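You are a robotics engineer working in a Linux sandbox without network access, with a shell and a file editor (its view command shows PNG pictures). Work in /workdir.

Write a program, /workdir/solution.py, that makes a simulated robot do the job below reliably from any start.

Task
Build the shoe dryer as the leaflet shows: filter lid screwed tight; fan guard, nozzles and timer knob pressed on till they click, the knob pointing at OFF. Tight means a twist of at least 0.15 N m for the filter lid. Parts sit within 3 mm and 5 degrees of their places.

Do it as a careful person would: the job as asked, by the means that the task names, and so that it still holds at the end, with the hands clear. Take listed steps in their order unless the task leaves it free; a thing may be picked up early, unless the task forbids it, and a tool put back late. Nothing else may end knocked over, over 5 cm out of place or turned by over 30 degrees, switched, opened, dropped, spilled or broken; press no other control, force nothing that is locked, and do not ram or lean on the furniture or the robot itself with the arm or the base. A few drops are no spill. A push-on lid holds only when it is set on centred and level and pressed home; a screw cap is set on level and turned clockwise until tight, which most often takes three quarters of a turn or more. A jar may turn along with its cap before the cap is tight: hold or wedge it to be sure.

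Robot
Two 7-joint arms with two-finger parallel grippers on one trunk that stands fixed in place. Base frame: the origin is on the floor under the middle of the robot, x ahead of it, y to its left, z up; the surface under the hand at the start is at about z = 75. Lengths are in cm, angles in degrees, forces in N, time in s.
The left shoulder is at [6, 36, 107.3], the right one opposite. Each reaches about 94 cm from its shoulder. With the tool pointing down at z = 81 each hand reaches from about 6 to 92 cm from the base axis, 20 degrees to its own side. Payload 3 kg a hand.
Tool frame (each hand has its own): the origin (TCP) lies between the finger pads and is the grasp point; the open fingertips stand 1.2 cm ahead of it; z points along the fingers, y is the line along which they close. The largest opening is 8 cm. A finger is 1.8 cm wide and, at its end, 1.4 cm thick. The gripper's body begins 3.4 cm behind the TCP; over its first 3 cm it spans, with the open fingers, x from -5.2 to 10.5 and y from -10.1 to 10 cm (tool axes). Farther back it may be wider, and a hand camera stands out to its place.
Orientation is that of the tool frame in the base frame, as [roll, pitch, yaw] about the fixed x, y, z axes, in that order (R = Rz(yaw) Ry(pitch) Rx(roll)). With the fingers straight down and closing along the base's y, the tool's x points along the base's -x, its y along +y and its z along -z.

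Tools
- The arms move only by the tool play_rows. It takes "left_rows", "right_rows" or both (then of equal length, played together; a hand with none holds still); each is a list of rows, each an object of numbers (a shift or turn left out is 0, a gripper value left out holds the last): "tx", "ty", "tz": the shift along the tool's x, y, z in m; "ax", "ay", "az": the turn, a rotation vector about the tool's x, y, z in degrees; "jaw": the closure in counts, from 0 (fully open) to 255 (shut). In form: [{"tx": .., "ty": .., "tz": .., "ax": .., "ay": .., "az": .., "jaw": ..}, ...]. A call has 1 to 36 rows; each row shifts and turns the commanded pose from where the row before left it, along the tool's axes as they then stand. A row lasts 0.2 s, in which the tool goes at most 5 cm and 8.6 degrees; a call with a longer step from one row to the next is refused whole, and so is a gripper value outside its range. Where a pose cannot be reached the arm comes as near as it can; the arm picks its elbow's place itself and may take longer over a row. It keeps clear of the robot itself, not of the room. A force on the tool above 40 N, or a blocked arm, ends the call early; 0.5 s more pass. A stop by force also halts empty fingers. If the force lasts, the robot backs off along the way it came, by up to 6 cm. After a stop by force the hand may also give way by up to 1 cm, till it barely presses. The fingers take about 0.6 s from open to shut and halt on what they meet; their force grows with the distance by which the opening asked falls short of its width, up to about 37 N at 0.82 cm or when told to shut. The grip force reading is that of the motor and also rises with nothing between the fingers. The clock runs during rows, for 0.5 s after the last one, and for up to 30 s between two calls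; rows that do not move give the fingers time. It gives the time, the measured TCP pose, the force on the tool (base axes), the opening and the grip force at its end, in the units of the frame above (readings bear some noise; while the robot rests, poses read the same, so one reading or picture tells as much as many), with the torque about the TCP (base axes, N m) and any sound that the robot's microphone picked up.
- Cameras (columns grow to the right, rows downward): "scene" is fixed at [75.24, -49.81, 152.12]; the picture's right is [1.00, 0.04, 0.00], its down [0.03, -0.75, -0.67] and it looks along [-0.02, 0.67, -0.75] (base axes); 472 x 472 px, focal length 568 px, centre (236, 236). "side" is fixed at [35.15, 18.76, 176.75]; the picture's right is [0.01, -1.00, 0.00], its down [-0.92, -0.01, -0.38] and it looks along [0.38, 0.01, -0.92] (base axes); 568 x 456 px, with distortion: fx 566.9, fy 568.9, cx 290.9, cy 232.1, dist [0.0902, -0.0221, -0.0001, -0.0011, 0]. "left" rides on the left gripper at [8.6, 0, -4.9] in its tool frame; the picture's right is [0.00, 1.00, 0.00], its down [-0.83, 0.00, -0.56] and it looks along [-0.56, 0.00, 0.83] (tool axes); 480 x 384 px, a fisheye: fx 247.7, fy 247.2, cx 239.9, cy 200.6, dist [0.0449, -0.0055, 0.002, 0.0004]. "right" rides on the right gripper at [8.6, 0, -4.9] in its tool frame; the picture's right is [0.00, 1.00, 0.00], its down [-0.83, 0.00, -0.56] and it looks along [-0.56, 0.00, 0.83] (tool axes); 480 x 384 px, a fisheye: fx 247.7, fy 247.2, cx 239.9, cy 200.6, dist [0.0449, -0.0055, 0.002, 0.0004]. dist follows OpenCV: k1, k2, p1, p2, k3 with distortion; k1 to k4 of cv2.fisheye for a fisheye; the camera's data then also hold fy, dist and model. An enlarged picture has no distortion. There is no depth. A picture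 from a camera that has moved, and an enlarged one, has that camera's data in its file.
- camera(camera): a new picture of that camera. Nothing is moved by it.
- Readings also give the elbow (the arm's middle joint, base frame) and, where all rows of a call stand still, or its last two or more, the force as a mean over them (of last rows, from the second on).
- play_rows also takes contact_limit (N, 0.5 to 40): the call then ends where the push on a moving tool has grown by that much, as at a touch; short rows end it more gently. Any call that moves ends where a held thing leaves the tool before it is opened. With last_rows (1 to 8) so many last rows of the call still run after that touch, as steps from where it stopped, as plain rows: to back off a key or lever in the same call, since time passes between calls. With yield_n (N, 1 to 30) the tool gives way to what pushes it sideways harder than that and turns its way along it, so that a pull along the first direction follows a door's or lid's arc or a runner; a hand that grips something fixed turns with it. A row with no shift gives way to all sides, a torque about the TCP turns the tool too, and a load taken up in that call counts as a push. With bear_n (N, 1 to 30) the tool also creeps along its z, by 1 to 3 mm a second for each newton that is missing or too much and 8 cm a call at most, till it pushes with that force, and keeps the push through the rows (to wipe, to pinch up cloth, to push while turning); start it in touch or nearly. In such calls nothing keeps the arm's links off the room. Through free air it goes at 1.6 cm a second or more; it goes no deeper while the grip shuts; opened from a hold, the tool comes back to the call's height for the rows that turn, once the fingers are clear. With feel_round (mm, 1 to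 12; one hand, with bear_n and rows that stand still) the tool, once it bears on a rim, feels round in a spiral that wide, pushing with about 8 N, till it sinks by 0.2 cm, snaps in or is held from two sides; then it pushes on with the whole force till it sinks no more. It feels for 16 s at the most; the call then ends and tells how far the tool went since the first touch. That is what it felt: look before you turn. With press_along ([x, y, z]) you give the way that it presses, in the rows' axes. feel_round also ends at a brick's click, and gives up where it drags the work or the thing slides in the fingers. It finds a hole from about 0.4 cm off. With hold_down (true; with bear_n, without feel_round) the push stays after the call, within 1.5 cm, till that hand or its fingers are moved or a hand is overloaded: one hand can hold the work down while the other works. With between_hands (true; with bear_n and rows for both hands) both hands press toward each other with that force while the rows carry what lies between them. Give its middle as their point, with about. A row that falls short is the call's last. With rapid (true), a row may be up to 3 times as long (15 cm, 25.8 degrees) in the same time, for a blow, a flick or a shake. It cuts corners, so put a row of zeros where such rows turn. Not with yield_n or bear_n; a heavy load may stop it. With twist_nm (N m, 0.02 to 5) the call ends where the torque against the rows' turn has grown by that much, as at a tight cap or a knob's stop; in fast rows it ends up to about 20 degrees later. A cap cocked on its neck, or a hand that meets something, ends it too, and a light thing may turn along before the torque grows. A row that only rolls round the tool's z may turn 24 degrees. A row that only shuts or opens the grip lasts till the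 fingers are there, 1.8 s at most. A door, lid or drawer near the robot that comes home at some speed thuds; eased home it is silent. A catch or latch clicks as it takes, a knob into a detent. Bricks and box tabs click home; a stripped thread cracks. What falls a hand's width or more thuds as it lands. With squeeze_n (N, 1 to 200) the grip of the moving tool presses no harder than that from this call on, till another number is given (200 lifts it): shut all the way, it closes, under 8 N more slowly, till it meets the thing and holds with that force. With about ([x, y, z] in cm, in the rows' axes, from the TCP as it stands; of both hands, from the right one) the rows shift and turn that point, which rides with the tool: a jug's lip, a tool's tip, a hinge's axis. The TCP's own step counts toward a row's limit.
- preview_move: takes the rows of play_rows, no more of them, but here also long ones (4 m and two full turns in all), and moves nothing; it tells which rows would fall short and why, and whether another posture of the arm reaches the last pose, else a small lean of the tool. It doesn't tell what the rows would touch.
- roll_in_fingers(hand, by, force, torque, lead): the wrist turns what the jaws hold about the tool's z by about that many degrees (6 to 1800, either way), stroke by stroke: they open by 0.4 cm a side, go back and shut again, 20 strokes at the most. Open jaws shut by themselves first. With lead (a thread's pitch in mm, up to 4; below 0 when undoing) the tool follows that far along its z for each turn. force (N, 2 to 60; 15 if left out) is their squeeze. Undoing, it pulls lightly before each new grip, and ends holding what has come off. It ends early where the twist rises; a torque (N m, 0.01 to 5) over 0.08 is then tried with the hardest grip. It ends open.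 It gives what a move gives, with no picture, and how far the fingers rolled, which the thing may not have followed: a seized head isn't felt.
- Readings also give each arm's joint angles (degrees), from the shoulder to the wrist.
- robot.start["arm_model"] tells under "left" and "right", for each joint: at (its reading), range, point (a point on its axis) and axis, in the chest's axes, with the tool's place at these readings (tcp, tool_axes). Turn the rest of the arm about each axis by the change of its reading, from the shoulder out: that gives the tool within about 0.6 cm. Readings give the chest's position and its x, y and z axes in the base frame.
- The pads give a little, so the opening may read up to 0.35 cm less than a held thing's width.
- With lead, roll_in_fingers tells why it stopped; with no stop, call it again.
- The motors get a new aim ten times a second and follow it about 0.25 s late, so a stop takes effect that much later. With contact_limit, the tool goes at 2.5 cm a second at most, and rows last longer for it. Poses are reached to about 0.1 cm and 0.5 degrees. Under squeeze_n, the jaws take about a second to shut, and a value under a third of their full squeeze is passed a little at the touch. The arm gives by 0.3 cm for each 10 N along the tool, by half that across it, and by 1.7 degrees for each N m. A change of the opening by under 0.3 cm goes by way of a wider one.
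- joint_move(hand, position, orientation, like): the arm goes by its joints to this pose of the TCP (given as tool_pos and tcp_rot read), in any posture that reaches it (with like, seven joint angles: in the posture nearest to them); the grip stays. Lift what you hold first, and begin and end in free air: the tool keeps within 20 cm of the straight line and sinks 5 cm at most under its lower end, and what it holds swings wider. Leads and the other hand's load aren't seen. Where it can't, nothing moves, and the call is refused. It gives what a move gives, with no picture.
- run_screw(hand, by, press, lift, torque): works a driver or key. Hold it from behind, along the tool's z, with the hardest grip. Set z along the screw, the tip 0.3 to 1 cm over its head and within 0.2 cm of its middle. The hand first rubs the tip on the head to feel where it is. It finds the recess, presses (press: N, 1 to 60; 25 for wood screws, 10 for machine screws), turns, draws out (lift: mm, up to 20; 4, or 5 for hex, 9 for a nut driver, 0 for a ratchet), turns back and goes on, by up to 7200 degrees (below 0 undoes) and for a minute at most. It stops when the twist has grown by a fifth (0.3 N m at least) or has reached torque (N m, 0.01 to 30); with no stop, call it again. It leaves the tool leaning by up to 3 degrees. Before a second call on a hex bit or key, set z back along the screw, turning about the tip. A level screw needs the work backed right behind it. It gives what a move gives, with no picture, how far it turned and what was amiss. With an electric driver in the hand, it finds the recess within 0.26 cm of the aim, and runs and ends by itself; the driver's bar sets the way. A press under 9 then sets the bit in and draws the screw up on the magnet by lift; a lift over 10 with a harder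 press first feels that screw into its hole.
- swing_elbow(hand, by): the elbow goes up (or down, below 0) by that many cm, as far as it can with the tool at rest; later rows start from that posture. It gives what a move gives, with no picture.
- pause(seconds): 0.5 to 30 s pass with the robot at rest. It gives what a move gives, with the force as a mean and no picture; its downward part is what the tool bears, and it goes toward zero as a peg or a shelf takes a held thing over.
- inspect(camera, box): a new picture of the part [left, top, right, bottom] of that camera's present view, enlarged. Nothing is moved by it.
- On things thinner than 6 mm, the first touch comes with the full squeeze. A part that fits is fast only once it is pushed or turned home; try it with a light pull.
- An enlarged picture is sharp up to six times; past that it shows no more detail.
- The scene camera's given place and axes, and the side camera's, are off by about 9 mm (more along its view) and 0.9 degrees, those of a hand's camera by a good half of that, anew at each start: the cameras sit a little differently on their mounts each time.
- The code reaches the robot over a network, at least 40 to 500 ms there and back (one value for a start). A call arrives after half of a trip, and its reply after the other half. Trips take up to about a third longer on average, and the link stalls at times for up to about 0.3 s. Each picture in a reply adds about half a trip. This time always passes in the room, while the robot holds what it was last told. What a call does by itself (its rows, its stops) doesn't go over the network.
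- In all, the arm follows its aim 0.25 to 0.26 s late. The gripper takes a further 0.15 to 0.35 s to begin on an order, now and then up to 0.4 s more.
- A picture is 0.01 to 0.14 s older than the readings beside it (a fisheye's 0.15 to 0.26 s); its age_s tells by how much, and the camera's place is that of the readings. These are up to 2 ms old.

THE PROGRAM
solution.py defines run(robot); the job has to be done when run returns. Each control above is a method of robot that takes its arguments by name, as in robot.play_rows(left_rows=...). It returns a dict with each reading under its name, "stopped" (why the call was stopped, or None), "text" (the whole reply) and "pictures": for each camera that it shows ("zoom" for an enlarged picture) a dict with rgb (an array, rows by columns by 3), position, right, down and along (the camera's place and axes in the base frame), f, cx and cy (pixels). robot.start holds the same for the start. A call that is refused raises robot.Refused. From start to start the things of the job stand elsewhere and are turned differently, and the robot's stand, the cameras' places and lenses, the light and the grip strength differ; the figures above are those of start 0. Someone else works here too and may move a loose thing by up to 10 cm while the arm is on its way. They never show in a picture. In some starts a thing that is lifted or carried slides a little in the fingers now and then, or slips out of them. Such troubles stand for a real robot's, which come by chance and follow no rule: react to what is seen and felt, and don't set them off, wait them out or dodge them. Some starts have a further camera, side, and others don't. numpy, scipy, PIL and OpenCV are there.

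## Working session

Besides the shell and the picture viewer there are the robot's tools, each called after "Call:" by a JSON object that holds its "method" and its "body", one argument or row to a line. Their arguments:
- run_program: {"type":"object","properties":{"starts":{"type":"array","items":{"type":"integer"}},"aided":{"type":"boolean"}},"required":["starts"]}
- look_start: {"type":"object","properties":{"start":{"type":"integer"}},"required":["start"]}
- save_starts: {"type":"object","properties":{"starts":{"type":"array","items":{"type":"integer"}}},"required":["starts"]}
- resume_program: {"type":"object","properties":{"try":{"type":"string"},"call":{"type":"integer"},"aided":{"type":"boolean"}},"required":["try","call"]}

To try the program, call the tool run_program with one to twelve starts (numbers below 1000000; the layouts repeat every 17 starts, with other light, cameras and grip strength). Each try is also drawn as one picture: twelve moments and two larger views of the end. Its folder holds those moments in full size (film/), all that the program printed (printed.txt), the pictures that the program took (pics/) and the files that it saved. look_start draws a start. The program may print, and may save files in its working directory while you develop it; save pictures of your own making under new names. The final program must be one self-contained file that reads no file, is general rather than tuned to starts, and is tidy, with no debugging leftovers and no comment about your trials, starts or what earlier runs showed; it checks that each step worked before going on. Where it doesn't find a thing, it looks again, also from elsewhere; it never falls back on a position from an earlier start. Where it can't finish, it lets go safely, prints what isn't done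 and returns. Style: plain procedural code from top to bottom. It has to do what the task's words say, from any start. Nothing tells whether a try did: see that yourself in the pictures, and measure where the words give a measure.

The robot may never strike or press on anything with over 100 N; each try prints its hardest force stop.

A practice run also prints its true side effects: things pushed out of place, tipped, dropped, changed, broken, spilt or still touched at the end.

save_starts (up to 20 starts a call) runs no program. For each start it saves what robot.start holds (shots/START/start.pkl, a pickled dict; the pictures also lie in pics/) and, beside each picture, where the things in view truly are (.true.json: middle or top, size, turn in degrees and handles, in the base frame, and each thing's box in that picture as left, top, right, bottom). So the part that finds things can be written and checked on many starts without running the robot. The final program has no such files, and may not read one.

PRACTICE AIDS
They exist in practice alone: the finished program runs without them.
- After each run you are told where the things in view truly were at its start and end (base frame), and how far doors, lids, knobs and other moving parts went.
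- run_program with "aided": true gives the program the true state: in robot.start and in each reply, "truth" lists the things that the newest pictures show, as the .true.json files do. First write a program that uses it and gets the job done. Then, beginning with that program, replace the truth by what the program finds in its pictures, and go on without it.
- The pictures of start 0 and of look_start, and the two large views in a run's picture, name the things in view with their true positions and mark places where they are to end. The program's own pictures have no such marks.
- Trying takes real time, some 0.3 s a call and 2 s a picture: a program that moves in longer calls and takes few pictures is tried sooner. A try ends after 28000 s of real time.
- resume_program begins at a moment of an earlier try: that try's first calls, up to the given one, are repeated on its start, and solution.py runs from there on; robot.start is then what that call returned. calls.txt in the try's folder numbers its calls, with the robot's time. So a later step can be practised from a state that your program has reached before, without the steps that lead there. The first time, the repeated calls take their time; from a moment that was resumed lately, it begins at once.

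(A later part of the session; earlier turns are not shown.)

```bash
cd /workdir; ls; wc -l src/*.py solution.py; ls tmp | head -80; cat tmp/d2.txt | tail -40
```

```text
build.py
dev.py
dev_stat.py
e1.py
e2.py
e3.py
e4.py
e5.py
e6.py
lg.py
lib0.py
mont.py
pics
runs
shots
sol_lib.py
solution.py
src
start0
tmp
vis0.py
   126 src/a_const.py
   362 src/b_vision.py
   308 src/c_plan.py
   160 src/d_move.py
   271 src/e_find.py
   291 src/f_job.py
  1594 solution.py
  3112 total
P.pkl
P3.pkl
P4.pkl
a.png
arm.py
b.png
ba2.py
ba3.py
ba4.py
ba_base.py
cont.py
cov.pkl
d1.txt
d2.txt
dbg.py
dry.py
dry2.py
flip.py
lay.py
layouts.pkl
ld.py
m.png
o1.txt
o2.txt
ov.py
prof.txt
s1.py
src_old
src_v1
src_v2
src_v3
src_v4
t1.py
t10.py
t11.py
t12.py
t13.py
t14.py
t15.py
t16.py
t17.py
t18.py
t19.py
t2.py
t20.py
t21.py
t22.py
t23.py
t24.py
t25.py
t3.py
t4.py
t5.py
t6.py
t7.py
t8.py
t9.py
top.py
u1.py
u2.py
u3.py
u4.py
u5.py
v1.py
w1.py
w10.py
w2.py
w3.py
w4.py
w5.py
w6.py
w7.py
w8.py
w9.py
x.txt
True 15 (45, 15) li>90 r-18/12:0.5 @-70:5.3|li>0 r-24/12:0.3 @-46:1.4|li l-48/-0:1.0 @-0:0.0 12
False 15 (52, 36) li>90 l-162/24:1.3 @-58:1.5|li>0 l-72/-8:0.7 @-50:1.9|li>0 l-0/-18:0.5 @-18:0.0|li>0 l-42/-18:0.5 @-18:0.0|li>0 l42/-18:0.6 @-18:0.0|li>0 l-84/-18:1.2 @-18:0.0|li>0 l-132/18:0.9 @18:0.4 9
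True 15 (45, 15) wh>180 r54/-0:0.1 @0:0.0|wh>180 r12/-0:0.2 @0:0.0|wh>90 r132/16:0.8 @-66:4.6|wh>0 r-24/16:0.5 @-42:1.4|wh l-30/-12:0.5 @-12:0.1 44
True 15 (52, 36) wh>90 l-162/24:1.4 @-58:2.4|wh>0 l-60/-16:0.3 @-50:2.3|wh l-6/-12:0.6 @-12:0.1 10
True 15 (45, 15) kn>90 r-18/12:0.3 @-54:2.9|kn>0 l-12/-0:0.9 @-50:2.5|kn l-54/-12:0.2 @-12:0.4 32
True 15 (52, 36) kn>90 l-144/16:0.6 @-50:1.3|kn>0 l-12/-4:1.6 @-54:2.2|kn l54/-18:0.3 @-18:0.4 17
True 8 (45, 15) li>90 r-18/12:0.5 @-70:5.3|li>0 r-24/12:0.3 @-46:1.4|li l-48/-0:1.0 @-0:0.0 13
False 8 (52, 36) li>90 l-168/20:1.0 @-62:2.7|li>0 l-48/-16:0.3 @-50:2.3|li>0 l6/-18:0.5 @-18:0.0|li>0 l-36/-18:0.5 @-18:0.0|li>0 l48/-18:0.6 @-18:0.0|li>0 l-78/-18:1.2 @-18:0.0|li>0 l-144/18:0.9 @18:0.4 8
True 8 (45, 15) wh>180 r54/-0:0.1 @0:0.0|wh>180 r12/-0:0.2 @0:0.0|wh>90 r132/16:0.8 @-66:4.6|wh>0 r-24/16:0.5 @-42:1.4|wh l-30/-12:0.5 @-12:0.3 47
True 8 (52, 36) wh>90 l-120/20:1.1 @-62:2.8|wh>0 l-48/-16:0.3 @-50:2.3|wh l6/-18:0.7 @-18:0.2 13
True 8 (45, 15) kn>90 r-18/12:0.3 @-54:2.9|kn>0 l-12/-0:0.9 @-50:2.5|kn l-54/-12:0.2 @-12:0.4 91
True 8 (52, 36) kn>90 l-180/24:0.9 @-50:1.0|kn>0 l-36/-4:1.7 @-54:2.2|kn l30/-18:0.3 @-18:0.2 46
True 13 (45, 15) li>90 r-18/12:0.5 @-70:4.5|li>0 l60/-4:0.3 @-46:1.9|li l-24/-0:1.0 @-0:0.0 38
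False 13 (52, 36) li>180 l-36/-16:0.5 @-16:0.0|li>90 l-138/24:1.2 @-58:1.2|li>0 l-60/-16:0.4 @-50:2.3|li>0 l6/-18:0.5 @-18:0.0|li>0 l-36/-18:0.5 @-18:0.0|li>0 l48/-18:0.6 @-18:0.0|li>0 l-78/-18:1.2 @-18:0.0 32
True 13 (45, 15) wh>180 r54/-0:0.1 @0:0.0|wh>180 r12/-0:0.2 @0:0.0|wh>90 r132/16:0.8 @-66:4.9|wh>0 l-48/-8:0.1 @-50:2.0|wh l-30/-12:0.5 @-12:0.0 51
True 13 (52, 36) wh>180 l-36/-16:0.6 @-16:0.0|wh>90 l-138/24:1.3 @-58:2.3|wh>0 l24/-16:0.2 @-50:2.3|wh l-18/-18:0.7 @-18:0.0 17
True 13 (45, 15) kn>90 r-18/12:0.3 @-54:3.2|kn>0 l-24/-0:0.9 @-50:2.5|kn l18/-18:0.3 @-18:0.3 33
True 13 (52, 36) kn>90 l-150/12:1.5 @-54:2.5|kn>0 l-48/-4:1.8 @-54:2.2|kn l-0/-18:0.3 @-18:0.2 28
```

```bash
cd /workdir; cp -r src tmp/src_v5; cat src/a_const.py src/b_vision.py
```

```text
"""Builds the shoe dryer with two arms and their hand cameras.

Lengths are in cm, angles in degrees, forces in N. Every part is a round body that is known by
its outline. Its pose is its foot (the middle of its underside) and its axis.
"""
from types import SimpleNamespace as Record

import cv2
import numpy as np
from scipy.spatial.transform import Rotation

# ---------------------------------------------------------------- the things

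UP = np.array([0.0, 0.0, 1.0])
TABLE, TRAY, DECK = 75.0, 75.5, 80.6
BASE_HALF = np.array([10.5, 16.5])
LEAFLET_HALF, LEAFLET_LEAN = 21.0, 28.0

# Places on the base's deck: towards its back (where OFF is), towards its left.
FAN, STUD, TIMER = (5.2, 0.0), (-5.0, 4.0), (-5.0, -4.5)
SOCKETS = [(5.8, -12.2), (5.8, 12.2), (-5.8, -12.2), (-5.8, 12.2)]

# Outlines as (radius, height) from the bottom up.
SHAPES = {name: np.array(shape) for name, shape in {
    "wheel": [(2.2, 0), (2.2, 0.15), (0.78, 1.4)],
    "guard": [(2.9, 0), (2.87, 2.8)],
    "filter": [(2.17, 0), (2.17, 3.0)],
    "lid": [(2.37, 0), (2.37, 1.3), (2.25, 1.5)],
    "knob": [(1.5, 0), (1.5, 1.85)],
    "tube": [(1.18, 0), (1.28, 0.15), (1.28, 14.85), (1.18, 15.0)],
    "collar": [(2.8, 0), (2.8, 1.65)],
    "nozzle": [(1.74, 0), (1.74, 1.35), (1.93, 2.2), (1.94, 3.6), (1.62, 4.6), (0.95, 5.2), (0.2, 5.38)],
    "well": [(2.5, 0), (2.5, 0.55)],
    "disc": [(2.48, 0), (2.48, 0.29)],
    "socket": [(1.41, 2.45), (1.32, 2.32)],
}.items()}

# Circles on a part's top as (radius, +1 where the inside is the brighter, else -1).
RINGS = {"wheel": [(0.33, -1), (0.78, 1)], "guard": [(2.6, -1)], "tube": [(1.1, -1)],
         "collar": [(1.38, -1), (1.58, 1), (2.6, -1)]}

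# How each part goes on, in the leaflet's order: where, the height of its foot over the deck when
# seated, how far above that it first meets its mate, the push that seats it, whether it clicks,
# where the pads may hold it, and the least share of its outline that shows once it is in place.
JOINS = {kind: Record(places=places, seat=seat, entry=entry, push=push, clicks=clicks, grips=grips, shows=shows)
         for kind, places, seat, entry, push, clicks, grips, shows in [
             ("wheel", [FAN], 0.7, 1.9, 5, False, [1.15], 0.35),
             ("guard", [FAN], 0.0, 2.6, 16, True, [1.8, 2.3], 0.4),
             ("filter", [STUD], 0.3, 4.1, 6, False, [2.0], 0.25),
             ("lid", [STUD], 3.67, 0.8, 4, False, [1.15], 0.4),
             ("knob", [TIMER], 0.05, 1.55, 22, True, [1.2, 1.6, 2.0], 0.4),
             ("tube", SOCKETS, 0.0, 2.45, 12, False, [13.0], 0.4),
             ("collar", SOCKETS, 2.45, 12.55, 4, False, [1.15, 1.5], 0.2),
             ("nozzle", SOCKETS, 13.6, 1.4, 28, True, [2.9], 0.4)]}
LID_TRAVEL = 0.35

SIDES = {"left": 1, "right": -1}
PARKED = {1: np.array([44.0, 46.0, 108.0]), -1: np.array([44.0, -36.0, 108.0])}

S = Record()  # what the program knows during a run


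class Mishap(Exception):
    """A step did not go as it should."""


# ---------------------------------------------------------------- geometry

def unit(v):
    return v / (np.sqrt(dot(v, v))[..., None] + 1e-12)


def dot(a, b):
    return np.einsum("...i,...i->...", a, b)


def ramp(value, zero, one):
    return np.clip((value - zero) / (one - zero), 0, 1)


def turn(vector):
    """Rotation matrix of a rotation vector in degrees."""
    return Rotation.from_rotvec(vector, degrees=True).as_matrix()


def angle_between(a, b):
    return np.degrees(np.arccos(np.clip(dot(unit(a), unit(b)), -1, 1)))


def on_deck(place, height=0.0):
    return np.r_[S.base[:2], DECK + height] + turn(S.base[2] * UP) @ np.r_[place, 0.0]


def width_of(kind):
    return 2 * SHAPES[kind][:, 0].max()


def height_of(kind):
    return SHAPES[kind][-1, 1]


def middle_of(kind, pose):
    return pose.foot + height_of(kind) / 2 * pose.axis


def over_deck(points):
    return (abs((points - on_deck((0, 0))) @ turn(S.base[2] * UP))[..., :2] < BASE_HALF).all(-1)


def depth_of(kind, axes):
    """How far a part reaches down from its middle."""
    radius, level = SHAPES[kind].T
    rise = axes[..., 2:]
    return (radius * np.sqrt((1 - rise ** 2).clip(0)) - (level - level[-1] / 2) * rise).max(-1)


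def hand_boxes(opening, travel=0.0):
    """The gripper as boxes (low corner, high corner) in the tool frame: body, wrist, plug, camera
    and fingers, the last with the room they need to close by `travel`."""
    boxes = [((-1.9, -10.1, -9.0), (1.9, 10.1, -3.4)), ((-2.9, -8.9, -14.0), (2.9, 8.9, -9.0)),
             ((-5.2, -1.7, -8.8), (-2.9, 1.7, -4.9)), ((8.0, -1.3, -7.4), (10.5, 1.3, -4.3))]
    for half, inner, outer, back, front in ((0.9, 0, 1.5, -0.6, 1.2), (0.9, 0.4, 2.0, -1.5, -0.6),
                                            (1.05, 0.9, 2.6, -3.4, -1.5)):
        inner, outer = inner + (opening - travel) / 2, outer + opening / 2
        boxes += [((-half, inner, back), (half, outer, front)), ((-half, -outer, back), (half, -inner, front))]
    return np.array(boxes)


# ---------------------------------------------------------------- pictures

def camera_frame(pic):
    """Place and axes of a picture's camera, with the mounting error taken out."""
    mount = S.mount[pic.hand]
    return pic.position + pic.axes @ mount[:3], pic.axes @ turn(mount[3:])


def lens(pic, theta):
    t = theta * theta
    return 1 + t * (pic.dist[0] + t * (pic.dist[1] + t * (pic.dist[2] + t * pic.dist[3])))


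def project(pic, points):
    eye, axes = camera_frame(pic)
    local = (points - eye) @ axes
    side = np.hypot(local[..., 0], local[..., 1]) + 1e-9
    theta = np.arctan2(side, local[..., 2])
    bent = np.tan(np.minimum(theta, 1.5)) if pic.dist is None else theta * lens(pic, theta)
    return pic.centre + pic.focal * local[..., :2] * (bent / side)[..., None]


def rays(pic, pixels):
    flat = (pixels - pic.centre) / pic.focal
    bent = np.linalg.norm(flat, axis=-1, keepdims=True) + 1e-9
    theta = np.arctan(bent)
    if pic.dist is not None:
        for _ in range(6):
            theta = bent / lens(pic, theta)
    return np.concatenate([flat / bent * np.sin(theta), np.cos(theta)], -1) @ camera_frame(pic)[1].T


def distance_to_box(origin, directions, low, high):
    """How far rays go till they meet a box; 1000 where they miss it."""
    with np.errstate(divide="ignore", invalid="ignore"):
        a, b = (low - origin) / directions, (high - origin) / directions
    entry = np.minimum(a, b).max(-1).clip(0)
    return np.where(entry < np.maximum(a, b).min(-1), entry, 1000)


def develop(raw, hand, tool, opening):
    """A picture in which the deck's white is 1. A fourth layer tells how far the gripper lets one see."""
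    pic = Record(hand=hand, tool=tool, position=np.array(raw["position"], float),
                 axes=np.c_[raw["right"], raw["down"], raw["along"]], centre=np.array([raw["cx"], raw["cy"]]),
                 focal=np.array([raw["f"], raw.get("fy", raw["f"])]), dist=raw.get("dist"))
    rows, columns = raw["rgb"].shape[:2]
    pixels = np.stack(np.meshgrid(np.arange(1.5, columns, 3), np.arange(1.5, rows, 3)), -1)
    origin, directions = (camera_frame(pic)[0] - tool[0]) @ tool[1], rays(pic, pixels) @ tool[1]
    sight = np.where(angle_between(directions, pic.axes[:, 2] @ tool[1]) < 62, 1000.0, 0.0)
    for low, high in np.delete(hand_boxes(opening), 3, 0):
        sight = np.minimum(sight, distance_to_box(origin, directions, low - 0.08, high + 0.08))
    pic.layers = np.dstack([cv2.GaussianBlur(raw["rgb"].astype(np.float32), (0, 0), 0.6),
                            cv2.resize(sight, (columns, rows), interpolation=cv2.INTER_NEAREST)]).astype(np.float32)
    pic.layers[..., :3] /= S.white[hand]
    if S.base is not None:
        balance(pic)
    return pic


def balance(pic):
    """Takes the camera's white from the deck, if the picture shows enough of it."""
    deck = colours(pic, np.array([on_deck((u, v)) for u in range(-8, 9, 2) for v in range(-14, 15, 2)]))
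    deck = deck[np.isfinite(deck[:, 0])]
    if len(deck) > 40:
        white = np.percentile(deck, 70, axis=0).astype(np.float32)
        pic.layers[..., :3] /= white
        S.white[pic.hand] = S.white[pic.hand] * white


def colours(pic, points):
    """Colours that the picture shows at these points in space; NaN where it does not show them."""
    pixels = project(pic, points).reshape(-1, 2).astype(np.float32) - 0.5
    grid = np.resize(pixels, (len(pixels) // 500 + 1, 500, 2))
    seen = cv2.remap(pic.layers, grid, None, cv2.INTER_LINEAR, borderValue=(np.nan,) * 4)
    seen = seen.reshape(-1, 4)[:len(pixels)].reshape(points.shape[:-1] + (4,))
    in_sight = np.linalg.norm(points - camera_frame(pic)[0], axis=-1) < seen[..., 3]
    return np.where(in_sight[..., None], seen[..., :3], np.nan)


def hidden(eye, points):
    """Whether the base or a standing part hides these points from a camera's place."""
    if S.base is None:
        return np.zeros(points.shape[:-1], bool)
    sight, yaw, corner = eye - points, turn(S.base[2] * UP), np.r_[BASE_HALF, 0.0]
    reach = distance_to_box((points - on_deck((0, 0))) @ yaw, sight @ yaw, -corner - (DECK - TABLE) * UP, corner)
    covered, flat = (reach < 1) & (points[..., 2] < DECK - 0.5), sight[..., :2]
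    for part in S.parts:
        if part.axis[2] > 0.99 and not (S.held and S.held.part is part):
            radius, offset = width_of(part.kind) / 2, part.foot[:2] - points[..., :2]
            below_top = ((part.foot[2] + height_of(part.kind) - points[..., 2]) / sight[..., 2]).clip(0, 1)
            nearest = offset - np.clip(dot(offset, flat) / dot(flat, flat), 0, below_top)[..., None] * flat
            covered |= (dot(nearest, nearest) < radius ** 2) & (dot(offset, offset) > (radius + 0.6) ** 2)
    return covered


def likeness(kind, rgb):
    """How well colours suit a kind of thing, from 0 to 1."""
    red, green, blue = np.moveaxis(np.log(rgb + 0.04), -1, 0)
    warm, yellow, light = red - green, green - blue, rgb.mean(-1)
    plain = ramp(np.hypot(warm, yellow), 0.38, 0.22)
    if kind == "wheel":
        return ramp(warm - yellow, 0.2, 0.5)
    if kind == "nozzle":
        return ramp(warm, 0.32, 0.52) * ramp(yellow, 0.1, 0.35)
    if kind == "collar":
        return ramp(-warm - yellow, 0.2, 0.5)
    if kind == "lid":
        return 0.8 * plain * ramp(light, 0.2, 0.35) * ramp(light, 1.0, 0.72)
    if kind == "socket":
        return ramp(light, 1.1, 0.2)
    dark = plain * (0.7 * ramp(light, 0.55, 0.25) + 0.25 * ramp(light, 1.0, 0.5))
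    return np.maximum(dark, ramp(yellow - 2 * abs(warm), 0.05, 0.3)) if kind == "filter" else dark


# ---------------------------------------------------------------- outlines

def outline(shape, feet, axes, eye, spacing):
    """Points on the silhouettes of round bodies, their outward normals and which body each is of."""
    radius, level = shape.T
    height = dot(eye - feet, axes)[:, None]
    flat = eye - feet - height * axes
    away = np.linalg.norm(flat, axis=1, keepdims=True) + 1e-6
    slope = np.diff(radius) / np.diff(level)
    grazing = (radius[:-1] + slope * (height - level[:-1])) / away
    limits = np.c_[np.where(height < level[0], -2, 2), grazing, np.where(height > level[-1], -2, 2)]
    samples = []
    for i, (r, z) in enumerate(shape):
        phi = np.linspace(0, 2 * np.pi, int(2 * np.pi * r / spacing), endpoint=False)
        body, k = np.nonzero((np.cos(phi) > limits[:, [i]]) != (np.cos(phi) > limits[:, [i + 1]]))
        samples.append(np.c_[body, phi[k], np.tile([r, z, 0, 1, 0], (len(k), 1))])
        if i < len(slope):
            body = np.nonzero(abs(grazing[:, i]) < 1)[0]
            for rise in np.arange(spacing / 2, level[i + 1] - z, spacing):
                side = np.tile([r + slope[i] * rise, z + rise, slope[i], 0, 1], (len(body), 1))
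                samples += [np.c_[body, sign * np.arccos(grazing[body, i]), side] for sign in (1, -1)]
    body, phi, r, z, outward, around, upward = np.vstack(samples).T[:, :, None]
    body = body[:, 0].astype(int)
    axis, front = axes[body], (flat / away)[body]
    radial = np.cos(phi) * front + np.sin(phi) * np.cross(axis, front)
    points = feet[body] + r * radial + z * axis
    normals = unit(np.cross(points - eye, outward * radial + around * np.cross(axis, radial) + upward * axis))
    return points, normals * np.sign(dot(normals, points - feet[body] - level.mean() * axis))[:, None], body


def rim_line(kind, feet, axes, eye, spacing):
    """Like the outline, but of the edge between a part's upper end and its wall in front."""
    radius, height, upward = width_of(kind) / 2, height_of(kind), axes * np.where(axes[:, 2:] < 0, -1, 1)
    ends = feet + height / 2 * axes + (height / 2 - 0.16) * upward
    points, normals, body = outline(np.array([(radius, -0.001), (radius, 0)]), ends, upward, eye, spacing)
    front = dot(unit(eye - points), unit(points - ends[body])) > 0.2
    return points[front], normals[front], body[front]


def find_edges(pic, kind, foot, axis, reach):
    """Points on a body's silhouette and rings, their normals, how far along these the picture has
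    its edge, and a weight for each."""
    eye, height = camera_frame(pic)[0], height_of(kind)
    rings = RINGS.get(kind, []) if angle_between(eye - foot - height * axis, axis) < 78 else []
    shapes = [(SHAPES[kind], 0)] + [(np.array([(r, height - 0.001), (r, height)]), sign) for r, sign in rings]
    lines = [outline(shape, foot[None], axis[None], eye, 0.2) for shape, _ in shapes]
    if kind == "lid":
        shapes, lines = shapes + [(None, 1)], lines + [rim_line(kind, foot[None], axis[None], eye, 0.15)]
    points, normals = (np.concatenate([line[i] for line in lines]) for i in (0, 1))
    signs = np.concatenate([np.full(len(line[0]), shape[1]) for line, shape in zip(lines, shapes)])[:, None]
    pixel = np.linalg.norm(points - eye, axis=1) / min(pic.focal[0], 600)
    step = np.median(pixel) / 2
    offsets = np.arange(-int(reach / step) - 9, int(reach / step) + 6) * step
    rgb = colours(pic, points[:, None] + offsets[:, None] * normals[:, None])
    seen = np.isfinite(rgb).all((1, 2)) & ~hidden(eye, points)
    points, normals, signs, pixel, rgb = points[seen], normals[seen], signs[seen], pixel[seen], rgb[seen]
    fall = (rgb[:, 4:-6] + rgb[:, 5:-5] - rgb[:, 9:-1] - rgb[:, 8:-2]) / 2
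    change = np.linalg.norm(fall, axis=2)
    before, here, after = change[:, :-2], change[:, 1:-1], change[:, 2:]
    like = likeness(kind, rgb)
    inside = np.maximum(like[:, :-12], like[:, 4:-8])
    suits = np.where(signs, inside * (fall[:, 1:-1].sum(2) * signs > 0), inside * (1 - like[:, 12:]))
    shifts = offsets[8:-4] - step / 2
    merit = (here >= before) * (here > after) * ramp(here, 0.015, 0.2) * suits * (1 - 0.3 * (shifts / (reach + step)) ** 2)
    best = np.arange(len(points)), merit.argmax(1)
    between = (before - after)[best] / (2 * (before + after - 2 * here)[best] - 1e-9)
    shift = shifts[best[1]] + step * np.clip(between, -1, 1)
    return points, normals, shift, ramp(merit[best], 0.01, 0.25) / (0.5 * pixel + 0.03)


def robust_solve(rows, values, weights, prior_rows, prior_values, scale):
    """Weighted least squares with priors, in which values that are off by over `scale` count less."""
    step = np.zeros(rows.shape[1])
    for widen in (4, 2, 1, 1):
        w = weights / (1 + ((rows @ step - values) / (scale * widen)) ** 2)
        step = np.linalg.lstsq(np.vstack([rows * w[:, None], prior_rows]), np.r_[values * w, prior_values], None)[0]
    return step


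def fit(pics, kind, foot, axis, spread, lean, pivot=0.0, reach=0.5):
    """Fits a part's pose to pictures. `spread` (three rows) and `lean` (two rows) are the ways in
    which it may be off and turned about the height `pivot`, each as long as the doubt about it. Gives
    the foot, the axis, the share of the visible outline that lies on an edge, and as its support the
    number of points on an edge less that of the others."""
    middle, first_axis, state = foot + pivot * axis, axis, np.zeros(5)
    for width in (reach, reach * 0.6, 0.2, 0.15, 0.12):
        edges = [find_edges(pic, kind, foot, axis, width) for pic in pics]
        points, normals, shift, weights = (np.concatenate(column) for column in zip(*edges))
        if len(points) < 12:
            return Record(foot=foot, axis=axis, share=0.0, support=0)
        rows = np.c_[normals @ spread.T, np.cross(points - foot - pivot * axis, normals) @ np.radians(lean).T]
        step = robust_solve(rows, shift, weights, np.eye(5), -state, width / 3)
        state += step
        axis = turn(state[3:] @ lean) @ first_axis
        foot = middle + state[:3] @ spread - pivot * axis
    on_edge = (abs(shift - rows @ step) < 0.1) & (weights > 1)
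    return Record(foot=foot, axis=axis, share=on_edge.mean(), support=2 * on_edge.sum() - len(on_edge))


def rate(pics, kind, feet, axes):
    """How well the pictures bear out each of these poses of a part, from 0 to 1."""
    if len(feet) > 2000:
        return np.concatenate([rate(pics, kind, feet[i:i + 2000], axes[i:i + 2000]) for i in range(0, len(feet), 2000)])
    total, count = np.zeros(len(feet)), np.full(len(feet), width_of(kind) + height_of(kind))
    for pic in pics:
        points, normals, body = outline(SHAPES[kind], feet, axes, camera_frame(pic)[0], 0.8)
        core, inner, outer = (colours(pic, points + way * normals) for way in (-0.7, -0.25, 0.25))
        value = (likeness(kind, inner) + likeness(kind, core)) / 2 * (1 - 0.5 * likeness(kind, outer))
        value *= ramp(np.linalg.norm(inner - outer, axis=1), 0.02, 0.14)
        if kind == "lid":
            rim, outward, owner = rim_line(kind, feet, axes, camera_frame(pic)[0], 0.4)
            core, inner, outer = (colours(pic, rim + way * outward) for way in (-1.2, -0.25, 0.25))
            step = likeness(kind, core) * ramp((np.minimum(inner, core) - outer).mean(1), 0.01, 0.1)
            points, body, value = np.vstack([points, rim]), np.r_[body, owner], np.r_[value, step]
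        seen = np.isfinite(value)
        seen[seen] = ~hidden(pic.position, points[seen])
        total += np.bincount(body[seen], value[seen], len(feet))
        count += np.bincount(body[seen], minlength=len(feet))
    return total / count


def plausible(pics, kind, middles, axes):
    """Which of these poses have a part's colours at a few points inside it, and some contrast round it."""
    side = unit(np.cross(axes, [0.6, 0.8, 0.001]))
    spokes = np.stack([side, -side, np.cross(axes, side), -np.cross(axes, side)]) * width_of(kind) / 2
    probes = middles + 0.7 * spokes + np.multiply.outer([0.3, 0.3, -0.2, -0.2], height_of(kind) * axes)
    like, contrast = np.zeros(len(middles)) - 0.5, np.zeros(len(middles))
    for pic in pics:
        shown = ~hidden(pic.position, middles)
        rgb = colours(pic, np.concatenate([probes, middles + 1.1 * spokes])[:, shown])
        like[shown] += np.nansum(likeness(kind, rgb[:4]) - 0.45, 0)
        contrast[shown] += np.nan_to_num(np.ptp(rgb, axis=0).max(-1).clip(0, 0.2) - 0.07)
    return (like > 0) & (contrast >= 0)


def search(pics, kind, middles, axes, limit, rounds=0):
    """The best separate poses among these, as (rating, foot, axis). In further rounds the best
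    ones of each neighbourhood are varied at random."""
    height, keep = height_of(kind), plausible(pics, kind, middles, axes)
    middles, axes, found = middles[keep], axes[keep], []
    rating = rate(pics, kind, middles - height / 2 * axes, axes) if keep.any() else np.zeros(0)
    for spread in np.linspace(0.7, 0.15, rounds * keep.any()):
        order = np.argsort(-rating)
        cells = np.c_[middles // 1.5, abs(axes) // 0.4][order]
        best = order[np.sort(np.unique(cells, axis=0, return_index=True)[1])[:200]].repeat(10)
        noise = S.random.normal(0, spread, (len(best), 7)) * (np.arange(len(best)) % 10 > 0)[:, None]
        middles = middles[best] + 0.6 * noise[:, :3] + noise[:, 3:4] * height / 8 * axes[best]
        axes = unit(axes[best] + noise[:, 4:] * 1.5 / max(height, 4))
        rating = rate(pics, kind, middles - height / 2 * axes, axes) * in_free_space(kind, middles)
    while len(found) < limit and len(rating) and rating.max() > 0.15:
        best = rating.argmax()
        found.append((rating[best], middles[best] - height / 2 * axes[best], axes[best]))
        along = np.clip((middles - middles[best]) @ axes[best], -height / 2, height / 2)
        rating[np.linalg.norm(middles - middles[best] - np.outer(along, axes[best]), axis=1) < width_of(kind) / 2 + 1] = 0
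    return found


# ---------------------------------------------------------------- the base and its surroundings

def match_flat(pics, level, pattern, middle, span, yaws):
    """Best place (x, y, yaw) and correlation of a brightness pattern that lies flat at a height."""
    cell, best = 0.3, (None, -1.0)
    size = np.array(pattern.shape) // 2 + (np.array(span) / cell).astype(int)
    grid = np.stack(np.meshgrid(*[np.arange(-n, n + 1) * cell for n in size], [0.0], indexing="ij"), -1)[:, :, 0]
    for yaw in yaws:
        points = np.r_[middle, level] + grid @ turn(yaw * UP).T
        views = np.array([np.where(hidden(pic.position, points), np.nan, colours(pic, points).min(-1))
                          for pic in pics])
        light = (np.nansum(views, 0) + 0.005) / (np.isfinite(views).sum(0) + 0.01)
        score = cv2.matchTemplate(light.astype(np.float32), pattern.astype(np.float32), cv2.TM_CCOEFF_NORMED)
        at = np.unravel_index(score.argmax(), score.shape)
        if score[at] > best[1]:
            best = np.r_[points[tuple(at + np.array(pattern.shape) // 2)][:2], yaw], score[at]
    return best


def pattern_grid(half_x, half_y):
    return np.meshgrid(*[np.arange(-int(h / 0.3), int(h / 0.3) + 1) * 0.3 for h in (half_x, half_y)], indexing="ij")


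def match_base(pic):
    u, v = pattern_grid(*(BASE_HALF + 2))
    pattern = np.where((abs(u) < BASE_HALF[0]) & (abs(v) < BASE_HALF[1]), 1.0, 0.4)
    for place in (FAN, STUD):
        pattern[np.hypot(u - place[0], v - place[1]) < 2.5] = 0.0
    return match_flat([pic], DECK, pattern, (70, 22), (20, 20), np.arange(-44, 45, 2))


def match_wall(pics):
    """The wall on the left shows as a light face beyond the dark gap at the table's edge."""
    u, v = pattern_grid(12, 4)
    return match_flat(pics, TABLE, np.interp(v, [-1.2, -0.6, 1.4], [0.45, 0.25, 0.8]), (62, 70), (0, 14), [0])


def match_leaflet(pics):
    u, v = pattern_grid(2.5, LEAFLET_HALF + 4)
    return match_flat(pics, TABLE, (u > 0) * (abs(v) < LEAFLET_HALF) * 1.0, (93, 22), (12, 16), np.arange(-18, 19, 2))


def move_base(base):
    """Notes a new place of the base. The parts on it go along."""
    S.base = base
    for part in S.parts:
        if part.place is not None:
            part.foot = on_deck(part.place, part.foot[2] - DECK)


def deck_marks():
    """What shows at each place of the deck, as (kind, foot): the bare mark, or the part over it."""
    marks = {FAN: "well", STUD: "disc", **{place: "socket" for place in SOCKETS}}
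    marks = {place: (kind, on_deck(place)) for place, kind in marks.items()}
    for part in sorted(S.parts, key=lambda part: part.foot[2]):
        if part.place is not None and part.kind in ("guard", "filter", "lid", "tube"):
            marks[part.place] = part.kind, part.foot
    return list(marks.values())


def base_in_place(pic):
    """Whether at least one of the deck's marks shows where it should."""
    edges = [find_edges(pic, kind, foot, UP, 0.3) for kind, foot in deck_marks()]
    return any(((abs(shift) < 0.14) & (weights > 1)).sum() > 0.45 * (len(shift) + 4) for _, _, shift, weights in edges)


def fit_base(pics, reaches, calibrate):
    """Fits the base's place to the marks on its deck and, if asked, the cameras' mounts with it.
    Gives the share of the marks' outlines that lie on an edge."""
    prior = 1 / np.r_[3, 3, 10, np.tile([0.5] * 3 + [0.6] * 3, 2) * (1 if calibrate else 1e-6)]
    for reach in reaches:
        blocks = []
        for pic in pics:
            eye, axes = camera_frame(pic)
            for kind, foot in deck_marks():
                if kind == "socket" and (reach > 0.5 or angle_between(eye - foot, UP) > 55):
                    continue
                points, normals, shift, weights = find_edges(pic, kind, foot, UP, reach)
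                rows = np.zeros((len(points), 15))
                rows[:, :3] = np.c_[normals[:, :2], np.radians(np.cross(points - on_deck((0, 0)), normals)[:, 2])]
                first = 3 if pic.hand == "left" else 9
                rows[:, first:first + 6] = -np.c_[normals @ axes, np.radians(np.cross(points - eye, normals) @ axes)]
                blocks.append((rows, shift, weights))
        rows, shift, weights = (np.concatenate(block) for block in zip(*blocks))
        known = np.r_[0, 0, 0, S.mount["left"], S.mount["right"]] * calibrate
        step = robust_solve(rows, shift, weights, np.diag(prior), -known * prior, reach / 3)
        move_base(S.base + step[:3])
        S.mount = {"left": S.mount["left"] + step[3:9], "right": S.mount["right"] + step[9:]}
    return np.mean((abs(shift - rows @ step) < 0.06) & (weights > 1)) if len(shift) > 30 else 0.0
```

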